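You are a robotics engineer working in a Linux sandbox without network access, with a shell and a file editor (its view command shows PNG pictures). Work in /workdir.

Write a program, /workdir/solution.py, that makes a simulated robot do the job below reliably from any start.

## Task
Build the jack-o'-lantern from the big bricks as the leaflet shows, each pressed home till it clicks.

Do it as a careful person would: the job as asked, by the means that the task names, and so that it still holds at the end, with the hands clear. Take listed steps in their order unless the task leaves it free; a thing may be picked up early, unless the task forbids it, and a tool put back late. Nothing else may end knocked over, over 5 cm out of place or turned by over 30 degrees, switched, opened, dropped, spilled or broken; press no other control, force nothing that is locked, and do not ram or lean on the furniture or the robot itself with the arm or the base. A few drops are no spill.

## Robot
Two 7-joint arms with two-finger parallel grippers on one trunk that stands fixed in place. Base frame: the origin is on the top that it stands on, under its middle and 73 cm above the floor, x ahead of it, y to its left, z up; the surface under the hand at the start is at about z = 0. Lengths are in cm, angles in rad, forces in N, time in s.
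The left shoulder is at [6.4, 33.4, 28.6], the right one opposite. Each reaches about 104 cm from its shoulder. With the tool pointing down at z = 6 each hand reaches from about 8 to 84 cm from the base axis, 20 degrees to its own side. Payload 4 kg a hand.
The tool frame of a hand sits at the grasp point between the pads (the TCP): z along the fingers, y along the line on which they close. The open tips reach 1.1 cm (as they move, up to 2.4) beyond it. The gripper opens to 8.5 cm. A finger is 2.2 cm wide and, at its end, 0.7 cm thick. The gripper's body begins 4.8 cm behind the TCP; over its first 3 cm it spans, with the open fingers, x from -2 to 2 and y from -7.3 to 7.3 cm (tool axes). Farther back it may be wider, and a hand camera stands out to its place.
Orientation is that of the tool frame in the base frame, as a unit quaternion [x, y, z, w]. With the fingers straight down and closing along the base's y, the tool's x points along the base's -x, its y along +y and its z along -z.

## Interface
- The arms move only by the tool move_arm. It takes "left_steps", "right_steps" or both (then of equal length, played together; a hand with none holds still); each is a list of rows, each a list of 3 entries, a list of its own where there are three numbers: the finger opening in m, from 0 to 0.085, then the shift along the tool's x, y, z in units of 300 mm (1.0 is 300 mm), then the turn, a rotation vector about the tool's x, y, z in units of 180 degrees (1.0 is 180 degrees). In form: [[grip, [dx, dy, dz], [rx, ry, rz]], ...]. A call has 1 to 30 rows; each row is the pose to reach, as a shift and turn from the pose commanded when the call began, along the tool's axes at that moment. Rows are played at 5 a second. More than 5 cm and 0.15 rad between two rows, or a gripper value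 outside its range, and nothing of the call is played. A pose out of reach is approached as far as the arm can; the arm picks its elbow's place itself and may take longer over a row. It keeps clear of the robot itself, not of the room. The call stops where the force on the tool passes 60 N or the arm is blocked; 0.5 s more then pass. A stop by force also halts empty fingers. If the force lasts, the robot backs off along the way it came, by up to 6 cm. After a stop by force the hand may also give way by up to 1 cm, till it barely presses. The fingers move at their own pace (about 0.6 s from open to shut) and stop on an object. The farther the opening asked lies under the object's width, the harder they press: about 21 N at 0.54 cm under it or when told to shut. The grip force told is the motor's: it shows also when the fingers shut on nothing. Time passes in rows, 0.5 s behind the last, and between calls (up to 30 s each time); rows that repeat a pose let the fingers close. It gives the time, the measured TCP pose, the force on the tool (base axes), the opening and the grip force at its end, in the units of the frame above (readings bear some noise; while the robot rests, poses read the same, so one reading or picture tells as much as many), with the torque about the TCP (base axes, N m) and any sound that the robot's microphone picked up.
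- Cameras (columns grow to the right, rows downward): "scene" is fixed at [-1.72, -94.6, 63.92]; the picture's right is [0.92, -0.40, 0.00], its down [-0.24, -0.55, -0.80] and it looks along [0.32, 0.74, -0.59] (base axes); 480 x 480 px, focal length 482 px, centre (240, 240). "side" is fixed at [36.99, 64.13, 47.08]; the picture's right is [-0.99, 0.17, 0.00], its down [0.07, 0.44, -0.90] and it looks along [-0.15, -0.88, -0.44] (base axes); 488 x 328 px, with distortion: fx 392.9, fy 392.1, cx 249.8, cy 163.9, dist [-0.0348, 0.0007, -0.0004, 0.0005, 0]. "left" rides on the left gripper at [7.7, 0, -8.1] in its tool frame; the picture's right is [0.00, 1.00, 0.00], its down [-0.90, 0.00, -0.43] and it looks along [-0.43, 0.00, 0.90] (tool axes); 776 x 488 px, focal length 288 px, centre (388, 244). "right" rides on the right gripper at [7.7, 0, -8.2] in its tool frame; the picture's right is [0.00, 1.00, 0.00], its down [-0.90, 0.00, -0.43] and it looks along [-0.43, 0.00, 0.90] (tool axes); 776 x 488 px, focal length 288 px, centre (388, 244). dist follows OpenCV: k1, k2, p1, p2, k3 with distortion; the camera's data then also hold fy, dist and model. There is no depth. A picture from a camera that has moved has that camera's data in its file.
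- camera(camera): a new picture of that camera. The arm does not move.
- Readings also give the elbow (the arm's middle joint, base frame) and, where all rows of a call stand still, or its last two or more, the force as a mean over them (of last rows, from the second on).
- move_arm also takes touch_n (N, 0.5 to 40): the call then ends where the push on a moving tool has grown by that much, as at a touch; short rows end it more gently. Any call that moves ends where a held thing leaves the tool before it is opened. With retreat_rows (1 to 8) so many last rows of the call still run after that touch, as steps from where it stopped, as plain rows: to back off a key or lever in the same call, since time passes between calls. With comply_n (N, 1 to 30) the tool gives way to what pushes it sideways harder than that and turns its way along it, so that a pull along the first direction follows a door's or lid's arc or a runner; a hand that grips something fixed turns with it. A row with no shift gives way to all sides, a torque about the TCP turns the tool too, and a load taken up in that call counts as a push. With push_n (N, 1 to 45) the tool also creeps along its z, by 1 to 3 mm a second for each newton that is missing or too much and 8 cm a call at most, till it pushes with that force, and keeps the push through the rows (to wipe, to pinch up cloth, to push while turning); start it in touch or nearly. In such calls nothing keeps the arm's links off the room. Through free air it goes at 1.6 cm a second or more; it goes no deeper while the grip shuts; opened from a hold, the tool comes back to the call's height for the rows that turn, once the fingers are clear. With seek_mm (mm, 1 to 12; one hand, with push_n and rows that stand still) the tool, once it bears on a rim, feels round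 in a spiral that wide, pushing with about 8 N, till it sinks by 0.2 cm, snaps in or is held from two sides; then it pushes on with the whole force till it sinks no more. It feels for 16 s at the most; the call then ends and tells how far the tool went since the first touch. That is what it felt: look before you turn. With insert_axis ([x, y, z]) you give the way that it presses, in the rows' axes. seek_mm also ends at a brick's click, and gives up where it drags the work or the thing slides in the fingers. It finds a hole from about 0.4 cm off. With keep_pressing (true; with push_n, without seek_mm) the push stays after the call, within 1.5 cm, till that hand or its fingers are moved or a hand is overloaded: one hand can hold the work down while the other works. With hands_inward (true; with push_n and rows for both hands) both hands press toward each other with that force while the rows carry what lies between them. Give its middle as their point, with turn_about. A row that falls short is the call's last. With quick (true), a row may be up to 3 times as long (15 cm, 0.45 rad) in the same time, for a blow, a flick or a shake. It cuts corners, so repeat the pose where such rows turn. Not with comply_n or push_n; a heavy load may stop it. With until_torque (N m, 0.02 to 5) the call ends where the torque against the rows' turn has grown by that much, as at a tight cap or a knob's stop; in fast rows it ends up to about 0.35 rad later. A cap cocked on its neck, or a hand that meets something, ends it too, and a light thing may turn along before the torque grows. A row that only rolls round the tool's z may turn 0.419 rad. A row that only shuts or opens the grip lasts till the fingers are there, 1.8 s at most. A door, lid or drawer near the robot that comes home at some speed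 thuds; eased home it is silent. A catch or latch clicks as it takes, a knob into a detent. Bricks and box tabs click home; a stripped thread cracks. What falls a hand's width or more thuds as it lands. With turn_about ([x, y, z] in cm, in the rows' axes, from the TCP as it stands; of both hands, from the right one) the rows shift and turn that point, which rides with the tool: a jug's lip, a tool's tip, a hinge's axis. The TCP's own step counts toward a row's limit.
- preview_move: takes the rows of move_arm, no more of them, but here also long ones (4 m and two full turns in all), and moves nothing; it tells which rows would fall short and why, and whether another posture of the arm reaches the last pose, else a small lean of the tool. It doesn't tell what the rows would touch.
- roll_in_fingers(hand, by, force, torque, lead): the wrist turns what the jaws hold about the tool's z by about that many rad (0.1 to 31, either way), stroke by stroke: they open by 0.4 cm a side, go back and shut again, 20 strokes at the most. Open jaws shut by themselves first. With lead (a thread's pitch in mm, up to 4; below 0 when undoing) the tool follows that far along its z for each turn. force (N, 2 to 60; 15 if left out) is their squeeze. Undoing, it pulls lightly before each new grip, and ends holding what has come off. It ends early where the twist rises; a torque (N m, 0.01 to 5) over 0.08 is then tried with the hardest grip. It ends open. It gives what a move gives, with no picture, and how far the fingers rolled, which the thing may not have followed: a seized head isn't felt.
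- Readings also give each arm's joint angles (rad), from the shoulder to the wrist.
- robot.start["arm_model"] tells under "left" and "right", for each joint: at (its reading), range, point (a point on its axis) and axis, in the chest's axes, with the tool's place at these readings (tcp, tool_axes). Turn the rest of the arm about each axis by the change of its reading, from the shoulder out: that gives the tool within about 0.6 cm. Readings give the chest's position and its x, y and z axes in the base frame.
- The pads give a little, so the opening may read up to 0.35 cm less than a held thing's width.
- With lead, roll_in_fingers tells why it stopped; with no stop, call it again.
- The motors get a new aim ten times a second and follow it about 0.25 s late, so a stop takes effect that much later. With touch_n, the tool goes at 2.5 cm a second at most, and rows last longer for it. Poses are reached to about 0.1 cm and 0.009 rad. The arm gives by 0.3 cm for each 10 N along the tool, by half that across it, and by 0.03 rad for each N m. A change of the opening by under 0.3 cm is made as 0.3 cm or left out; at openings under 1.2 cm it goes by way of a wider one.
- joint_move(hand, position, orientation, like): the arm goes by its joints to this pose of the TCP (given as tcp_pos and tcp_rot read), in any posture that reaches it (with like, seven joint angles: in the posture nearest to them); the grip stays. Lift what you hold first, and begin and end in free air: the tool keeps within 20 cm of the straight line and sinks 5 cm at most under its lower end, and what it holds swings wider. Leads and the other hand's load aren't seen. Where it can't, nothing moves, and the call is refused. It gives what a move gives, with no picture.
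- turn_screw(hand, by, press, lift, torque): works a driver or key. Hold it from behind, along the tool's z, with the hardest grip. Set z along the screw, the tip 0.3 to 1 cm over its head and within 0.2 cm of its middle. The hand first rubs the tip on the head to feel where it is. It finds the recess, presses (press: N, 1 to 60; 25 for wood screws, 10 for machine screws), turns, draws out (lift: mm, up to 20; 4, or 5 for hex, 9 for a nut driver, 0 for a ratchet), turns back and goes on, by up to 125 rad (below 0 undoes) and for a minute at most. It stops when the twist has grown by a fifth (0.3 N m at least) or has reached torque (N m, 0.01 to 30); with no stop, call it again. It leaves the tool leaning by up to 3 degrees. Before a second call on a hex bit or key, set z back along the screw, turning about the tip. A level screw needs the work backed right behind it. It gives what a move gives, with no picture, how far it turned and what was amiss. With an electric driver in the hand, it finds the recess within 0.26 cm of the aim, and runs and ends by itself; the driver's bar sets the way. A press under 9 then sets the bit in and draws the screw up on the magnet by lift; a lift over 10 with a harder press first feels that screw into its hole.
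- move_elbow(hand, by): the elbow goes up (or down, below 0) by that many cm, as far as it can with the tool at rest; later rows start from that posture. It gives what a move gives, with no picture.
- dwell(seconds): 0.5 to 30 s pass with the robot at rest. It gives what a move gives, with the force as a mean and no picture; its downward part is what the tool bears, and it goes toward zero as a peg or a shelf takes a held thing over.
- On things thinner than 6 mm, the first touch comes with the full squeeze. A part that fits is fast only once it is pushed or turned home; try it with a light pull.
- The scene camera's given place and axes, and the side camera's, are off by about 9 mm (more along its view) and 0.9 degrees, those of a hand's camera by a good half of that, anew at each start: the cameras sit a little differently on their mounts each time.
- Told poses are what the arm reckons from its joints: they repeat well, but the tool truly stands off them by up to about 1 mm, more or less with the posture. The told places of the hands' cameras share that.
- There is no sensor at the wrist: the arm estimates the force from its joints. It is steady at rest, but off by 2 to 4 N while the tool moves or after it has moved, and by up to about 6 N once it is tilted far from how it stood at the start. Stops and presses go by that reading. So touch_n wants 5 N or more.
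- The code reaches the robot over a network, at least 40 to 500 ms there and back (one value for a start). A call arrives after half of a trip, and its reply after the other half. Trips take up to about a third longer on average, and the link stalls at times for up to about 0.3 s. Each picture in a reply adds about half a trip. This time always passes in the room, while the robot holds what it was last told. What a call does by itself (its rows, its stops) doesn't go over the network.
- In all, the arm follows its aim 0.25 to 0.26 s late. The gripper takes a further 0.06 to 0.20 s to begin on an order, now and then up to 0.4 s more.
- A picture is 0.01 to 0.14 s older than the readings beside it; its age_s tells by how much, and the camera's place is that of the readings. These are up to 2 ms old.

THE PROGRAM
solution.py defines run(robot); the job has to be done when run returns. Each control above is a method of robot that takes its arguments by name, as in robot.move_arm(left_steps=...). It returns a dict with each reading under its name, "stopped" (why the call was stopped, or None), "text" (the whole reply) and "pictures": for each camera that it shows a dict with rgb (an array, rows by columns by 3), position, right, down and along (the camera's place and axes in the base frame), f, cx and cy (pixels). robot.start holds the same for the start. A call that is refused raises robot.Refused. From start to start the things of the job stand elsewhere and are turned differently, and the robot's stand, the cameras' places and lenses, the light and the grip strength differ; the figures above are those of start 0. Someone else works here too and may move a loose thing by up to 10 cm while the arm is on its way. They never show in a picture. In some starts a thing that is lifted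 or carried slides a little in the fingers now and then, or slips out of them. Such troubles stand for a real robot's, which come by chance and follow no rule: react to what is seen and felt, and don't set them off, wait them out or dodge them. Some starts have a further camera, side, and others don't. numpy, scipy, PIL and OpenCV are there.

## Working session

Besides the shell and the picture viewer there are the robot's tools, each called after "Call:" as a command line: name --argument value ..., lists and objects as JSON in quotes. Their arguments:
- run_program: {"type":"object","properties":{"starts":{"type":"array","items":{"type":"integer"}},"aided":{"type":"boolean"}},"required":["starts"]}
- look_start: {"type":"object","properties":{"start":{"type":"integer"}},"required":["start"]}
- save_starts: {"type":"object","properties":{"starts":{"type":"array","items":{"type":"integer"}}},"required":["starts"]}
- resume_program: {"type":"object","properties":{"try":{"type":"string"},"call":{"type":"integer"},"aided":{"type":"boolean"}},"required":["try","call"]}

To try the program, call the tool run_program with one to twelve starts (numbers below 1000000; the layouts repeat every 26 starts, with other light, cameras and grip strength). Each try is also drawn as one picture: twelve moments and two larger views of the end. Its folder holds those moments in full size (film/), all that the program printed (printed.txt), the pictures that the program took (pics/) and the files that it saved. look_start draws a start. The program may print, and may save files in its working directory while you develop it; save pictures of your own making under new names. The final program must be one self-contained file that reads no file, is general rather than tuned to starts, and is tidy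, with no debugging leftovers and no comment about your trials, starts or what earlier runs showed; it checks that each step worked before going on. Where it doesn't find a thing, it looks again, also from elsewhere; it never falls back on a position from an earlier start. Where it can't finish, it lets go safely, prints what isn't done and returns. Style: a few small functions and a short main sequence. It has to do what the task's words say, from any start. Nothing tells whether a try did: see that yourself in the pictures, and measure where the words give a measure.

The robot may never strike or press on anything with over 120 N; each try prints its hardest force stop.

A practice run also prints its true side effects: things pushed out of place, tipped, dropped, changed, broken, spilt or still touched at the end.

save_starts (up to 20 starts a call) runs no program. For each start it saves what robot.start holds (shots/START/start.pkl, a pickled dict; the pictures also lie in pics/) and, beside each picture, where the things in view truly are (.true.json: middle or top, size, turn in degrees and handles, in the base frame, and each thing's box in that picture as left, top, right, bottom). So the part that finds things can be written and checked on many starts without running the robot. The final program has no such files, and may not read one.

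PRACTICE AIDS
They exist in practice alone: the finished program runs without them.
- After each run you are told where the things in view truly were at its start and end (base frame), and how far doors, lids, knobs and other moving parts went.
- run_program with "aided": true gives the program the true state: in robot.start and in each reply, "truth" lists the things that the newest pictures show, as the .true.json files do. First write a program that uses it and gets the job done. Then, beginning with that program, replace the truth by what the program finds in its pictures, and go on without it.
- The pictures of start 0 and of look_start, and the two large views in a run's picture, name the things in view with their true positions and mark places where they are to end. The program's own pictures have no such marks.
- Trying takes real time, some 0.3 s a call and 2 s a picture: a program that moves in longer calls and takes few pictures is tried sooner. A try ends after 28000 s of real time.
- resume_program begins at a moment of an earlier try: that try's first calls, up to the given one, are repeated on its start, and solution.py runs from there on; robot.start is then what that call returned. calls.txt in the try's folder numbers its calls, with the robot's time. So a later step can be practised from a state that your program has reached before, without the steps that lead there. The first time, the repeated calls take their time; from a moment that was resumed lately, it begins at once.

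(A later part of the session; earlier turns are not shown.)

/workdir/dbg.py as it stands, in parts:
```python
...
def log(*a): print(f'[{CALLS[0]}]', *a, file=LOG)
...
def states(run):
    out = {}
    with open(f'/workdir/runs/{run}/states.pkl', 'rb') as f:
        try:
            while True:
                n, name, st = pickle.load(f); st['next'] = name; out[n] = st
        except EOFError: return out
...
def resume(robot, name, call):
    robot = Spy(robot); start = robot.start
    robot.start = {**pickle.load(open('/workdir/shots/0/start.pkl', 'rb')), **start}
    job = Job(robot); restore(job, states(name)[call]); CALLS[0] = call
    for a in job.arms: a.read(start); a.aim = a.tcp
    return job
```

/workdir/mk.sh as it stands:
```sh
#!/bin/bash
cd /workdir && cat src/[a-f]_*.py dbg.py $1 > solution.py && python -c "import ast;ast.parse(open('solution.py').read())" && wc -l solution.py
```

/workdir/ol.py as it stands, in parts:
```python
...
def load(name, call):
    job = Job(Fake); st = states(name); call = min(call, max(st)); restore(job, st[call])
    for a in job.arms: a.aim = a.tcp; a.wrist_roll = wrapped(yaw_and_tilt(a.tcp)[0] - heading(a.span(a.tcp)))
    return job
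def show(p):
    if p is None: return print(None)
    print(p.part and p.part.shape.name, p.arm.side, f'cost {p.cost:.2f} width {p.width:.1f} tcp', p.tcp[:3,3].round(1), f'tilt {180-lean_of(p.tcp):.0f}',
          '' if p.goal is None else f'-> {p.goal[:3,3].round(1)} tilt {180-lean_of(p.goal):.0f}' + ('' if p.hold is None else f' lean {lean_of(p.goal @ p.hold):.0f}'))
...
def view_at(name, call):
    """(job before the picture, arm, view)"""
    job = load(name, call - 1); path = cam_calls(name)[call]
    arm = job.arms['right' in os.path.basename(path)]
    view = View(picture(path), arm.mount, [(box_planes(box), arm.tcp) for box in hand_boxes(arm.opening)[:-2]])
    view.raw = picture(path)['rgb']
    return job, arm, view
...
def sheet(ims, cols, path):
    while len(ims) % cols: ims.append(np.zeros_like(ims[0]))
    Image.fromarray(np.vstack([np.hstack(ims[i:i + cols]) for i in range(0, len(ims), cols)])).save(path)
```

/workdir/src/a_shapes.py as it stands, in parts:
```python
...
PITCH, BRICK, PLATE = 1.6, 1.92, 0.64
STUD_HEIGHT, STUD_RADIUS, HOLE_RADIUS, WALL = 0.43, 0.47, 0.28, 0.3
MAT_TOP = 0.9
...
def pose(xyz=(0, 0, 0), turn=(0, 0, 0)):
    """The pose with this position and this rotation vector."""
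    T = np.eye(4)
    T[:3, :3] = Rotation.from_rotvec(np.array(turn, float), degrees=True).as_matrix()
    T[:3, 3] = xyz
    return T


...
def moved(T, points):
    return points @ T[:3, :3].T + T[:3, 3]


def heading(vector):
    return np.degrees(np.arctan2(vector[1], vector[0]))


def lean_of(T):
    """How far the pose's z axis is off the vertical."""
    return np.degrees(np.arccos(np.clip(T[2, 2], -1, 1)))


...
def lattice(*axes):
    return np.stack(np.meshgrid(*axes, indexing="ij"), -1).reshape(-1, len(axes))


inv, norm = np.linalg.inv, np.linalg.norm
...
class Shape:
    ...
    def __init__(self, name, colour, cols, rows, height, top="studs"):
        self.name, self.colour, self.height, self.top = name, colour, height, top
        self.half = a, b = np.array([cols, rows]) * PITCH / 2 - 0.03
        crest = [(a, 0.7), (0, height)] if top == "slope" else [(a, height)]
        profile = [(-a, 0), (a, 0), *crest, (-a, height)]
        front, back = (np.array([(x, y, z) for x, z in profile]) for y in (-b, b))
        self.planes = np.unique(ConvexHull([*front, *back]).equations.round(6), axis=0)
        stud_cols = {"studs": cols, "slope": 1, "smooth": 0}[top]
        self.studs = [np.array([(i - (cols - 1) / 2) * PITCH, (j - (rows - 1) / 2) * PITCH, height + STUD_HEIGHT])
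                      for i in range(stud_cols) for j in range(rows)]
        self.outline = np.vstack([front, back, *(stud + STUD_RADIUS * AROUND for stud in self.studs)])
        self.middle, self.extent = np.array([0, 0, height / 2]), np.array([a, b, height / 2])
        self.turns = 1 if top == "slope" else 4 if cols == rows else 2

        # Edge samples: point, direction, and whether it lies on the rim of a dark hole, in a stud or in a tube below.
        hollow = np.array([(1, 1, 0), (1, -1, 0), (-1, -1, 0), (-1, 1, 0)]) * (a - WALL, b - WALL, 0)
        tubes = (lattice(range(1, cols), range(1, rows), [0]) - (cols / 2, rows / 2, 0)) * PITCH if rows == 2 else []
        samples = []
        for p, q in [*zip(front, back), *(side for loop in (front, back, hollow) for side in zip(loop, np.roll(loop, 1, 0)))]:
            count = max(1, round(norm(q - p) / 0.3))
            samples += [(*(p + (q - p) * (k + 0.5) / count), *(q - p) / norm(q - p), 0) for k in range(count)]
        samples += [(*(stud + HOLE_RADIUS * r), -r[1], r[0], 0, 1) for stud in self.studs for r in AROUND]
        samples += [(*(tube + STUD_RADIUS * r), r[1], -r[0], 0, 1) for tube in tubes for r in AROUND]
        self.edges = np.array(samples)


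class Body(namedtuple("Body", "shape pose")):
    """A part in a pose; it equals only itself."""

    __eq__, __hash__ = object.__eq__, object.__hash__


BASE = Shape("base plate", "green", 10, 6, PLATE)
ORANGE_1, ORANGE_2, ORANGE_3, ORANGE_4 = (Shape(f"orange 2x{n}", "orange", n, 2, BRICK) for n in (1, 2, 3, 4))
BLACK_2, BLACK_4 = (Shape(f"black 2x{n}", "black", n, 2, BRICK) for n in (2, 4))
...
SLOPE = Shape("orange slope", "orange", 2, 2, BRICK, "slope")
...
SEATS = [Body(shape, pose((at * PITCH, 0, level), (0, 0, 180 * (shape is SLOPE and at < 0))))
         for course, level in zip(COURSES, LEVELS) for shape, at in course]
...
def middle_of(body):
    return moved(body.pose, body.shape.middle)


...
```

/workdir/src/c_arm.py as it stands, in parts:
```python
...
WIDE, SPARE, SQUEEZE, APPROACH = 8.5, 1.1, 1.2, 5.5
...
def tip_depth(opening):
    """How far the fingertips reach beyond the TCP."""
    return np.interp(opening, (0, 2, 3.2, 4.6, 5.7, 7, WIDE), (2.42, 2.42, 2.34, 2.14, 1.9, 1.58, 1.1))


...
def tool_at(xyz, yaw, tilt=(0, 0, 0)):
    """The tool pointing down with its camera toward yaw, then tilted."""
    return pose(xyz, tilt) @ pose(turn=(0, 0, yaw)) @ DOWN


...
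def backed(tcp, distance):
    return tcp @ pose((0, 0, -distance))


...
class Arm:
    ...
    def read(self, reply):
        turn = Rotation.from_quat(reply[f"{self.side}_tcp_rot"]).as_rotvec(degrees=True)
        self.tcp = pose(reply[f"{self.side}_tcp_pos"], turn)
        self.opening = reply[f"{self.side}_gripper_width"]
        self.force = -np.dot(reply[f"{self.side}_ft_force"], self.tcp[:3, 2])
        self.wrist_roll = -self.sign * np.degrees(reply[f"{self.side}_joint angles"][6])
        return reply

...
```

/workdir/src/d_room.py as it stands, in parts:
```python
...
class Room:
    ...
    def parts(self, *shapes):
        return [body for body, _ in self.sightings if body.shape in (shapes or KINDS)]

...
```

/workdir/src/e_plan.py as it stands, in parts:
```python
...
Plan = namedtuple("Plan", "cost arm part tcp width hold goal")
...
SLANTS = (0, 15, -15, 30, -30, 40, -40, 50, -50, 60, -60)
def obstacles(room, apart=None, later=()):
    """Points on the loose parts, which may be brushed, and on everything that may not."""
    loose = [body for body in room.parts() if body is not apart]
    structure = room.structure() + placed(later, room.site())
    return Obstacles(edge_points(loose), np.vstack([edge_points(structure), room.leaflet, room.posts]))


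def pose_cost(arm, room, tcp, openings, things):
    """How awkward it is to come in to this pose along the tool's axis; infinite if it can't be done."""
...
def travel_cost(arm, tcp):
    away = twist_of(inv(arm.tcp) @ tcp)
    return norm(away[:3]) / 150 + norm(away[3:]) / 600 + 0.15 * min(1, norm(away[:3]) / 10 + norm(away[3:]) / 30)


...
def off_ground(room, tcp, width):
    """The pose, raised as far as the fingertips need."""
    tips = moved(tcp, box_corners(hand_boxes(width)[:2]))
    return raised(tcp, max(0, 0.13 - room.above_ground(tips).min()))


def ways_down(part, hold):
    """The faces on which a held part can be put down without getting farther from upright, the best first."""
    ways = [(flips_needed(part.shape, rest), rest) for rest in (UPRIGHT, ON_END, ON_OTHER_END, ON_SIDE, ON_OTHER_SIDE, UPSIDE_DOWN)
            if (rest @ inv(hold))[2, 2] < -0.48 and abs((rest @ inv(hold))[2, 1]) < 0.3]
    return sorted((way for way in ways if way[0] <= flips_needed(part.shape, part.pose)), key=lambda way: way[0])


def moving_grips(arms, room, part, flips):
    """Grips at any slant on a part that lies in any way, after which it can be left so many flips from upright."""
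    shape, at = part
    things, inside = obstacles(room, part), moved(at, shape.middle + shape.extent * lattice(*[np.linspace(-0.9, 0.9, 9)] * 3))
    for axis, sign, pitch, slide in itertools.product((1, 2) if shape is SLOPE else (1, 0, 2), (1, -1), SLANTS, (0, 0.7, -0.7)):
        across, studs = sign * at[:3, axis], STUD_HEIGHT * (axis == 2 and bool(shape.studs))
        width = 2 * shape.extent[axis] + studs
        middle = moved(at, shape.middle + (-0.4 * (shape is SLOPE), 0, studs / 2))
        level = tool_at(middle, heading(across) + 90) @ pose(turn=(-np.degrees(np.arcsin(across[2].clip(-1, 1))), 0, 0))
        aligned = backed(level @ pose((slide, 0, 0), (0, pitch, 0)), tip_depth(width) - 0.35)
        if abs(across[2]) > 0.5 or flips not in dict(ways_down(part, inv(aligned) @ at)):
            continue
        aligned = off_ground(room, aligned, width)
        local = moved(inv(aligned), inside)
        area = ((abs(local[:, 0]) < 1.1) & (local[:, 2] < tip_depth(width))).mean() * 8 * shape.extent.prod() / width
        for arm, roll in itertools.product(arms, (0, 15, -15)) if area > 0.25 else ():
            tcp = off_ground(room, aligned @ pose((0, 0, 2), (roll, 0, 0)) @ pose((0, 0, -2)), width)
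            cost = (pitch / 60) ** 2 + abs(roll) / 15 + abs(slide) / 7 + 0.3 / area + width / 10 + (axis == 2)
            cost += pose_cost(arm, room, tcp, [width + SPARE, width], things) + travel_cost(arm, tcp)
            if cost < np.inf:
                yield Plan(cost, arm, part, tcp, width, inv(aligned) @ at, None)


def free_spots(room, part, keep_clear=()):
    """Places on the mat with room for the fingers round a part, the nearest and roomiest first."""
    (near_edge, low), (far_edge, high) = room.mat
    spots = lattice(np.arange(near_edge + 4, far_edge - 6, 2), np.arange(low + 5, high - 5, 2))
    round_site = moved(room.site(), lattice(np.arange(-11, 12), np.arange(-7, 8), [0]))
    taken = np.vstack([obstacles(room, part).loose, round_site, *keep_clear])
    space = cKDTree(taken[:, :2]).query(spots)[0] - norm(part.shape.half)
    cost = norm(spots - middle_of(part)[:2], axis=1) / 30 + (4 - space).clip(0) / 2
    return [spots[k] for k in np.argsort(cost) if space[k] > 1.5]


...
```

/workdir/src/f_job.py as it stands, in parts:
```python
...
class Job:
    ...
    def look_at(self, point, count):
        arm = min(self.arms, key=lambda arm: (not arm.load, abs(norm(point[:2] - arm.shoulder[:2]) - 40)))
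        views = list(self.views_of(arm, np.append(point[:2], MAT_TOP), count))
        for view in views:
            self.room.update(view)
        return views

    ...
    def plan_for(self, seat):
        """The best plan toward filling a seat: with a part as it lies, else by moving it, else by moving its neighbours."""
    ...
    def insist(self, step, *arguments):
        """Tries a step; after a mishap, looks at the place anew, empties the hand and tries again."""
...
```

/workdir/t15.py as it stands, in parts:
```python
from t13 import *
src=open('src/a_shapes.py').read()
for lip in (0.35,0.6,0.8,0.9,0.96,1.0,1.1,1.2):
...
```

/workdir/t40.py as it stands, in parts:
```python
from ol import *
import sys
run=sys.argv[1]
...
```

```bash
cd /workdir && cp tmp/t40b.py t40b.py && python t40b.py 035_start149 | tail -1; rm t40b.py
cat > t41.py <<'EOF'
from ol import *
job=load('035_start154',444)
print([(b.shape.name,middle_of(b).round(1),round(lean_of(b.pose)),round(q,1)) for b,q in job.room.sightings])
show(job.plan_for(SEATS[15]))
st=states('035_start154')
for c in range(444,516):
    if c in st and st[c]['next']=='camera' or c<450:
        s=st[c]
        print(c,s['next'],[a[3][:3,3].round(0) for a in s['arms']],[(n,P[:3,3].round(1),round(lean_of(P)),round(heading(P[:3,0])),round(q,1)) for n,P,q in s['room'][1] if 'slope' in n])
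EOF
python t41.py | cut -c1-220; grep found runs/035_start154/log.txt
```

```text
peak MB 556.45703125
[('brown 2x2', array([ 13.9, -47.5,   1.9]), 0, np.float64(8.5)), ('orange slope', array([  6.8, -24.4,   1. ]), 0, np.float64(7.9)), ('brown tile', array([ 32.5, -63.5,   1.2]), 0, np.float64(19.6)), ('green 2x3 plate',
orange slope left cost 4.51 width 3.1 tcp [  4.3 -23.1   2.3] tilt 60 -> [ 14.7 -10.8   3.2] tilt 60 lean 0
444 move_arm [array([ 21., -25.,  16.]), array([ 20., -68.,  28.])] [('orange slope', array([  6.8, -24.4,  -0. ]), 0, -28, np.float64(7.9))]
445 move_arm [array([  9., -15.,  15.]), array([ 20., -68.,  28.])] [('orange slope', array([  6.8, -24.4,  -0. ]), 0, -28, np.float64(7.9))]
446 move_arm [array([  7., -17.,  12.]), array([ 20., -68.,  28.])] [('orange slope', array([  6.8, -24.4,  -0. ]), 0, -28, np.float64(7.9))]
447 move_arm [array([  7., -17.,  12.]), array([ 20., -68.,  28.])] [('orange slope', array([  6.8, -24.4,  -0. ]), 0, -28, np.float64(7.9))]
448 move_arm [array([  5., -16.,  17.]), array([ 20., -68.,  28.])] [('orange slope', array([  6.8, -24.4,  -0. ]), 0, -28, np.float64(7.9))]
449 move_arm [array([ -2., -18.,  19.]), array([ 20., -68.,  28.])] [('orange slope', array([  6.8, -24.4,  -0. ]), 0, -28, np.float64(7.9))]
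450 camera [array([ -1., -17.,  20.]), array([ 20., -68.,  28.])] [('orange slope', array([  6.8, -24.4,  -0. ]), 0, -28, np.float64(7.9))]
452 camera [array([ 17., -17.,  18.]), array([ 20., -68.,  28.])] [('orange slope', array([  6.8, -24.4,  -0. ]), 0, -28, np.float64(7.9))]
454 camera [array([ 25., -20.,  14.]), array([ 20., -68.,  28.])] [('orange slope', array([  6.9, -24.3,  -0. ]), 0, -28, np.float64(9.7))]
456 camera [array([ 21., -15.,  13.]), array([ 20., -68.,  28.])] [('orange slope', array([  6.9, -24.3,  -0. ]), 0, -28, np.float64(9.7))]
459 camera [array([ 35., -19.,  19.]), array([ 20., -68.,  28.])] [('orange slope', array([  6.9, -24.4,  -0. ]), 0, -27, np.float64(12.9))]
461 camera [array([ 25., -20.,  14.]), array([ 20., -68.,  28.])] [('orange slope', array([  6.9, -24.4,  -0. ]), 0, -27, np.float64(12.9))]
463 camera [array([30., -9., 17.]), array([ 20., -68.,  28.])] [('orange slope', array([  6.9, -24.4,  -0. ]), 0, -28, np.float64(13.9))]
466 camera [array([ 32., -16.,  20.]), array([ 20., -68.,  28.])] [('orange slope', array([  6.9, -24.4,  -0. ]), 0, -28, np.float64(13.9))]
469 camera [array([30., -9., 17.]), array([ 20., -68.,  28.])] [('orange slope', array([  6.9, -24.4,  -0. ]), 0, -28, np.float64(13.9))]
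471 camera [array([ 25., -20.,  14.]), array([ 20., -68.,  28.])] [('orange slope', array([  6.9, -24.4,  -0. ]), 0, -28, np.float64(13.9))]
473 camera [array([30., -9., 17.]), array([ 20., -68.,  28.])] [('orange slope', array([  6.9, -24.4,   0. ]), 0, -28, np.float64(13.6))]
476 camera [array([ 32., -16.,  20.]), array([ 20., -68.,  28.])] [('orange slope', array([  6.9, -24.4,   0. ]), 0, -28, np.float64(13.6))]
479 camera [array([30., -9., 17.]), array([ 20., -68.,  28.])] [('orange slope', array([  6.9, -24.4,   0. ]), 0, -28, np.float64(13.6))]
481 camera [array([ 25., -20.,  14.]), array([ 20., -68.,  28.])] [('orange slope', array([  6.9, -24.4,   0. ]), 0, -28, np.float64(13.6))]
483 camera [array([30., -8., 17.]), array([ 20., -68.,  28.])] [('orange slope', array([  6.9, -24.4,  -0. ]), 0, -28, np.float64(13.0))]
486 camera [array([ 32., -16.,  20.]), array([ 20., -68.,  28.])] [('orange slope', array([  6.9, -24.4,  -0. ]), 0, -28, np.float64(13.0))]
489 camera [array([30., -9., 17.]), array([ 20., -68.,  28.])] [('orange slope', array([  6.9, -24.4,  -0. ]), 0, -28, np.float64(13.0))]
491 camera [array([ 25., -20.,  14.]), array([ 20., -68.,  28.])] [('orange slope', array([  6.9, -24.4,  -0. ]), 0, -28, np.float64(13.0))]
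493 camera [array([30., -9., 17.]), array([ 20., -68.,  28.])] [('orange slope', array([  6.9, -24.4,  -0. ]), 0, -28, np.float64(13.6))]
496 camera [array([ 32., -16.,  20.]), array([ 20., -68.,  28.])] [('orange slope', array([  6.9, -24.4,  -0. ]), 0, -28, np.float64(13.6))]
499 camera [array([30., -9., 17.]), array([ 20., -68.,  28.])] [('orange slope', array([  6.9, -24.4,  -0. ]), 0, -28, np.float64(13.6))]
501 camera [array([ 25., -20.,  14.]), array([ 20., -68.,  28.])] [('orange slope', array([  6.9, -24.4,  -0. ]), 0, -28, np.float64(13.6))]
503 camera [array([30., -9., 17.]), array([ 20., -68.,  28.])] [('orange slope', array([  6.9, -24.4,  -0. ]), 0, -28, np.float64(13.0))]
506 camera [array([ 32., -16.,  20.]), array([ 20., -68.,  28.])] [('orange slope', array([  6.9, -24.4,  -0. ]), 0, -28, np.float64(13.0))]
509 camera [array([30., -9., 17.]), array([ 20., -68.,  28.])] [('orange slope', array([  6.9, -24.4,  -0. ]), 0, -28, np.float64(13.0))]
511 camera [array([ 25., -20.,  14.]), array([ 20., -68.,  28.])] [('orange slope', array([  6.9, -24.4,  -0. ]), 0, -28, np.float64(13.0))]
[54] found ['orange 2x1 [15.7 16.1  1.9] 0', 'orange 2x3 [ 28.6 -69.9   1.9] 0', 'orange 2x3 [ 40.1 -60.1   1.9] 0', 'orange 2x2 [ 25.9 -62.    1.9] 0', 'orange 2x2 [ 11.8 -56.6   1.5] 17', 'brown tile [ 32.6 -63.5   1.2] 0', 'brown 2x2 [ 13.9 -47.5   1.9] 0', 'green 2x3 plate [25.5 10.1  1.2] 0', 'orange 2x4 [42.  10.2  1.9] 0', 'black 2x2 [37.3  3.   1.9] 0', 'yellow 2x2 [ 41.5 -40.5   1.9] 0', 'orange 2x3 [ 33.1 -51.9   1.9] 0', 'orange slope [21.7  3.2  1.9] 0', 'orange 2x1 [15.8 -2.9  1.9] 0', 'orange 2x3 [27.3 -4.7  1.8] 0', 'orange slope [  6.8 -24.4   1. ] 0', 'orange 2x2 [ 32.8 -37.3   1.9] 0', 'black 2x2 [ 13.7 -12.6   1.8] 0', 'base plate [ 26.  -25.7   1.2] 0', 'black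 2x4 [ 39.1 -25.8   1.9] 0'] [ 13.1  -74.4   46.9   17.65]
```

```bash
cd /workdir && sed -i 's/^import sys$/import sys/' t41.py && grep short runs/035_start154/log.txt | cut -c1-600; cat > t42.py <<'EOF'
from ol import *
run='035_start154'
ims=[]
for c in (450,452,454,459,463,466):
    job,arm,view=view_at(run,c)
    ims.append(cv2.resize(view.raw,(582,366)))
sheet(ims,3,'a.png')
EOF
python t42.py
```

```text
[446]   short left_joint angles: [1.456, 0.853, -0.817, 1.848, 1.395, 1.358, -2.571] | left hand out of reach, approached as far as the arm can: row 2 (row 2: the arm would meet the robot's body; short by 3.4 cm and 0.105 rad) aim [  0.1 -20.9   5. ] strain [0, 0, np.float64(0.4), np.float64(0.7), np.float64(0.7)] tilt 60Traceback (most recent call last):
  File "/workdir/t42.py", line 5, in <module>
    job,arm,view=view_at(run,c)
                 ~~~~~~~^^^^^^^
  File "/workdir/ol.py", line 29, in view_at
    job = load(name, call - 1); path = cam_calls(name)[call]
                                       ~~~~~~~~~~~~~~~^^^^^^
KeyError: 450
```

View /workdir/tmp/a.png

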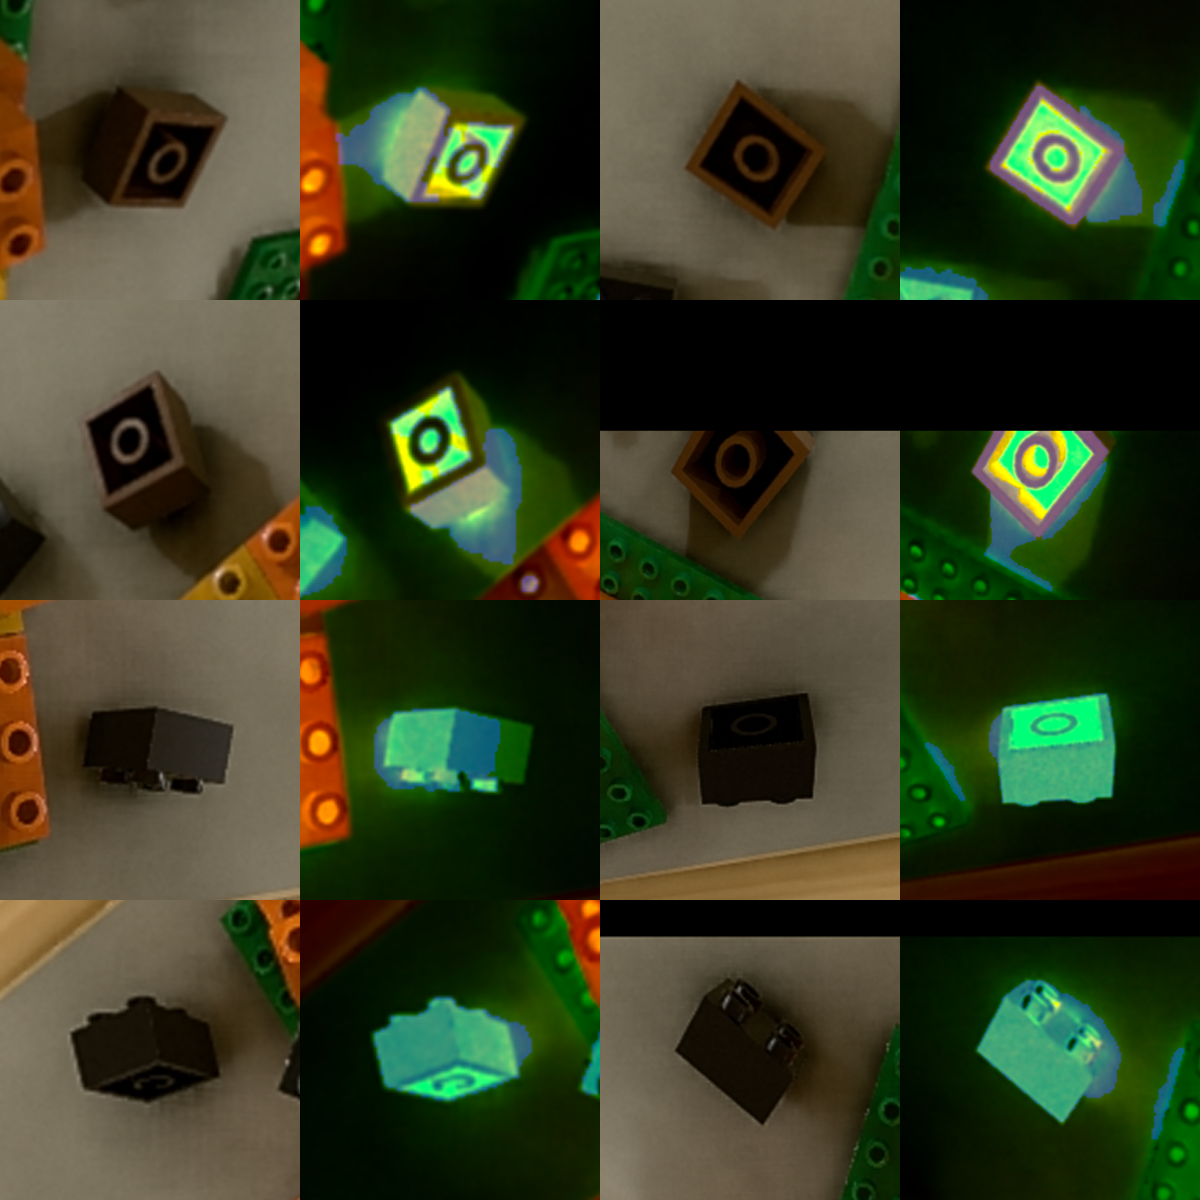

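```bash
cd /workdir && sed -i 's/(450,452,454,459,463,466)/(451,453,455,460,464,467)/' t42.py && python t42.py
```

```text
(no output)
```

View /workdir/tmp/a.png

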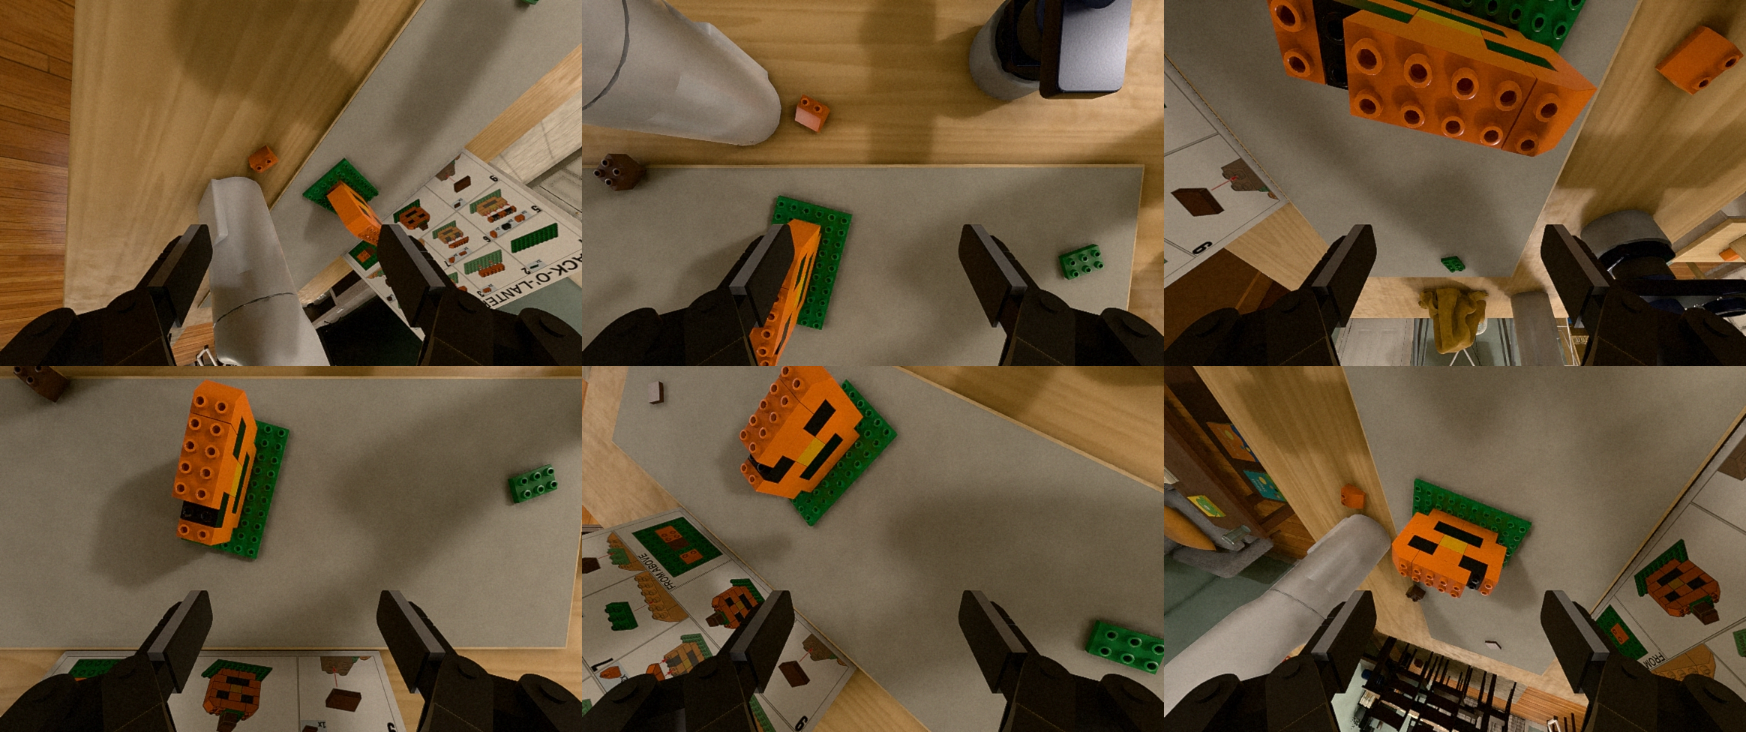

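```bash
cd /workdir && python - <<'EOF'
import re
p='src/e_plan.py'; s=open(p).read()
old=s[s.index("def moving_grips"):s.index("def free_spots")]
new='''def moving_grips(arms, room, part, flips):
    """Grips at any slant on a part that lies in any way, after which it can be left so many flips from upright."""
    shape, at = part
    things = obstacles(room, part)
    for axis, sign, pitch, slide in itertools.product((1, 0, 2), (1, -1), SLANTS, (0, 0.7, -0.7)):
        across, (centre, extent) = sign * at[:3, axis], shape.between_faces(axis)
        width = 2 * extent[axis]
        level = tool_at(moved(at, centre), heading(across) + 90) @ pose(turn=(-np.degrees(np.arcsin(across[2].clip(-1, 1))), 0, 0))
        aligned = backed(level @ pose((slide, 0, 0), (0, pitch, 0)), tip_depth(width) - 0.35)
        if abs(across[2]) > 0.5 or flips not in dict(ways_down(part, inv(aligned) @ at)):
            continue
        aligned = off_ground(room, aligned, width)
        local = moved(inv(aligned) @ at, centre + extent * lattice(*[np.linspace(-0.9, 0.9, 9)] * 3))
        area = ((abs(local[:, 0]) < 1.1) & (local[:, 2] < tip_depth(width))).mean() * 8 * extent.prod() / width
        for arm, roll in itertools.product(arms, (0, 15, -15)) if area > 0.25 else ():
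            tcp = off_ground(room, aligned @ pose((0, 0, 2), (roll, 0, 0)) @ pose((0, 0, -2)), width)
            cost = (pitch / 60) ** 2 + abs(roll) / 15 + abs(slide) / 7 + 0.3 / area + width / 10 + (axis == 2)
            cost += pose_cost(arm, room, tcp, [width + SPARE, width], things) + travel_cost(arm, tcp)
            if cost < np.inf:
                yield Plan(cost, arm, part, tcp, width, inv(aligned) @ at, None)


'''
s=s.replace(old,new); open(p,'w').write(s)
p='src/a_shapes.py'; s=open(p).read()
s=s.replace('''        self.edges = np.array(samples)
''','''        self.edges = np.array(samples)

    def between_faces(self, axis):
        """The middle and the half size of the box in which the part has two opposite faces across this axis."""
        low, high = np.array([*-self.half, 0]), np.array([*self.half, self.height])
        if axis == 2 and self.studs:
            high[2] += STUD_HEIGHT
        if self.top == "slope":
            high = np.minimum(high, [(np.inf, np.inf, LIP), (0.8, np.inf, np.inf), (0, np.inf, np.inf)][axis])
        return (low + high) / 2, (high - low) / 2
''').replace("crest = [(a, 0.7), (0, height)]","crest = [(a, LIP), (0, height)]").replace("STUD_HEIGHT, STUD_RADIUS, HOLE_RADIUS, WALL = 0.43, 0.47, 0.28, 0.3","STUD_HEIGHT, STUD_RADIUS, HOLE_RADIUS, WALL, LIP = 0.43, 0.47, 0.28, 0.3, 0.7")
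open(p,'w').write(s)
EOF
./mk.sh; cat > t41.py <<'EOF'
from ol import *
job=load('035_start154',444)
part=job.room.parts(SLOPE)[0]
for p in sorted(moving_grips(job.arms,job.room,part,0),key=lambda p:p.cost)[:20]: show(p); print('     z',p.tcp[:3,2].round(2),'x',p.tcp[:3,0].round(2))
show(job.plan_for(SEATS[15]))
EOF
python t41.py
```

```text
1564 solution.py
orange slope left cost 2.58 width 3.1 tcp [  7.6 -22.9   2.7] tilt 30 
     z [-0.23 -0.44 -0.87] x [ 0.4   0.77 -0.5 ]
orange slope left cost 2.76 width 3.1 tcp [  7.3 -23.5   2.7] tilt 30 
     z [-0.23 -0.44 -0.87] x [ 0.4   0.77 -0.5 ]
orange slope right cost 2.86 width 3.1 tcp [  7.8 -22.7   2.6] tilt 40 
     z [-0.3  -0.57 -0.77] x [ 0.36  0.68 -0.64]
orange slope right cost 3.12 width 3.1 tcp [  7.4 -23.3   2.6] tilt 40 
     z [-0.3  -0.57 -0.77] x [ 0.36  0.68 -0.64]
orange slope left cost 3.21 width 3.1 tcp [  7.  -24.2   2.7] tilt 30 
     z [-0.23 -0.44 -0.87] x [ 0.4   0.77 -0.5 ]
orange slope left cost 3.35 width 3.1 tcp [  8.1 -23.2   3.2] tilt 33 
     z [-0.46 -0.31 -0.84] x [ 0.4   0.77 -0.5 ]
orange slope left cost 3.53 width 3.1 tcp [  7.8 -23.8   3.2] tilt 33 
     z [-0.46 -0.31 -0.84] x [ 0.4   0.77 -0.5 ]
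orange slope left cost 3.62 width 3.1 tcp [  8.2 -23.    3. ] tilt 42 
     z [-0.52 -0.43 -0.74] x [ 0.36  0.68 -0.64]
orange slope right cost 3.64 width 3.1 tcp [  7.1 -23.9   2.6] tilt 40 
     z [-0.3  -0.57 -0.77] x [ 0.36  0.68 -0.64]
orange slope left cost 3.70 width 3.1 tcp [  4.4 -23.1   2.3] tilt 60 
     z [ 0.77 -0.4  -0.5 ] x [ 0.44 -0.23  0.87]
orange slope left cost 3.76 width 3.1 tcp [  7.9 -23.6   3. ] tilt 42 
     z [-0.52 -0.43 -0.74] x [ 0.36  0.68 -0.64]
orange slope right cost 4.22 width 3.1 tcp [  8.2 -23.    3. ] tilt 42 
     z [-0.52 -0.43 -0.74] x [ 0.36  0.68 -0.64]
orange slope right cost 4.47 width 3.1 tcp [  7.9 -23.6   3. ] tilt 42 
     z [-0.52 -0.43 -0.74] x [ 0.36  0.68 -0.64]
orange slope left cost 2.58 width 3.1 tcp [  7.6 -22.9   2.7] tilt 30 -> [ 18.6 -10.2   3.6] tilt 30 lean 0
```

```bash
cd /workdir && cat > tmp/e.py <<'EOF'

def run(robot):
    job = resume(robot, '035_start154', 55)
    which = lambda: [p for p in job.room.parts(SLOPE) if middle_of(p)[0] < 12]
    try: job.insist(job.clear, which)
    except Stuck as s: log('STUCK', s)
    job.look_at(job.active.tcp[:3, 3], 1)
    log([(middle_of(p).round(1), round(lean_of(p.pose))) for p in job.room.parts(SLOPE)])
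EOF
./mk.sh tmp/e.py; sed -n 53,57p runs/035_start154/calls.txt; grep -n 'found\|site' runs/035_start154/log.txt | head -3 | cut -c1-60
```

```text
1572 solution.py
53 104.3 s move_arm
54 104.4 s camera
55 111.4 s move_arm
56 113.0 s move_arm
57 116.5 s move_arm
5:[54] found ['orange 2x1 [15.7 16.1  1.9] 0', 'orange 2x3 [
6:[54] site [ 26.  -25.7   0.9] -17 0.2
14:[79]   site [ 0.01  0.01 -0.03 -0.11 -0.04 -0.  ] 0.97 44
```

Call:
resume_program --try "035_start154" --call 55

```text
start 154: the program ran to its end; ended at 154 s after 18 calls; force stops 0; side effects: none; picture: runs/036_start154/film.png
truly, at the start (base frame, cm): green base plate middle [26.0, -25.7, 1.4], turned 163.0 degrees; orange two-by-three brick middle [28.6, -69.9, 2.1], turned 62.0 degrees; orange two-by-three brick middle [33.1, -51.9, 2.1], turned -125.0 degrees; orange two-by-two brick middle [11.7, -56.5, 1.8], turned 131.0 degrees; black two-by-four brick middle [39.1, -25.9, 2.1], turned -90.0 degrees; orange two-by-two brick middle [32.8, -37.3, 2.1], turned 20.0 degrees; orange two-by-three brick middle [27.4, -4.7, 2.1], turned 168.0 degrees; yellow two-by-two brick middle [41.4, -40.6, 2.1], turned 143.0 degrees; orange two-by-three brick middle [40.1, -60.1, 2.1], turned 94.0 degrees; orange one-by-two brick middle [15.9, -2.9, 2.1], turned -39.0 degrees; black two-by-two brick middle [13.7, -12.6, 2.1], turned -85.0 degrees; orange two-by-two brick middle [25.9, -61.9, 2.1], turned -64.0 degrees; black two-by-two brick middle [37.3, 3.0, 2.1], turned -37.0 degrees; orange one-by-two brick middle [15.7, 16.1, 2.1], turned 89.0 degrees; orange two-by-two sloped brick middle [21.8, 3.2, 2.1], turned 89.0 degrees; orange two-by-four brick middle [42.1, 10.1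, 2.1], turned 44.0 degrees
truly, at the end (base frame, cm): green base plate middle [26.0, -25.7, 1.4], turned 163.0 degrees; orange two-by-three brick middle [28.6, -69.9, 2.1], turned 62.0 degrees; orange two-by-three brick middle [33.1, -51.9, 2.1], turned -125.0 degrees; orange two-by-two brick middle [11.7, -56.5, 1.8], turned 131.0 degrees; black two-by-four brick middle [39.1, -25.9, 2.1], turned -90.0 degrees; orange two-by-two brick middle [32.8, -37.3, 2.1], turned 20.0 degrees; orange two-by-three brick middle [27.4, -4.7, 2.1], turned 168.0 degrees; yellow two-by-two brick middle [41.4, -40.6, 2.1], turned 143.0 degrees; orange two-by-three brick middle [40.1, -60.1, 2.1], turned 94.0 degrees; orange one-by-two brick middle [15.9, -2.9, 2.1], turned -39.0 degrees; black two-by-two brick middle [13.7, -12.6, 2.1], turned -85.0 degrees; orange two-by-two brick middle [25.9, -61.9, 2.1], turned -64.0 degrees; black two-by-two brick middle [37.3, 3.0, 2.1], turned -37.0 degrees; orange one-by-two brick middle [15.7, 16.1, 2.1], turned 89.0 degrees; orange two-by-two sloped brick middle [21.8, 3.2, 2.1], turned 89.0 degrees; orange two-by-four brick middle [42.1, 10.1, 2.1], turned 44.0 degrees
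```

```bash
cd /workdir && cat runs/036_start154/log.txt | cut -c1-420
```

```text
[59] take orange slope [  6.9 -24.3   1. ] left move tilt 30 lean 0 cost 2.2
[64]   hold [-0.05 -0.13  0.03 -1.05  0.08  0.17] 0.87 68 3.16
[66]   hold [ 0.01 -0.02 -0.06  0.31 -0.13  0.14] 0.92 73 3.16
[67]   set down [ 31.07 -13.44   0.88] 0
[73] [(array([21.7,  3.2,  1.9]), 0), (array([ 31.2, -13.4,   1.9]), 0)]
```

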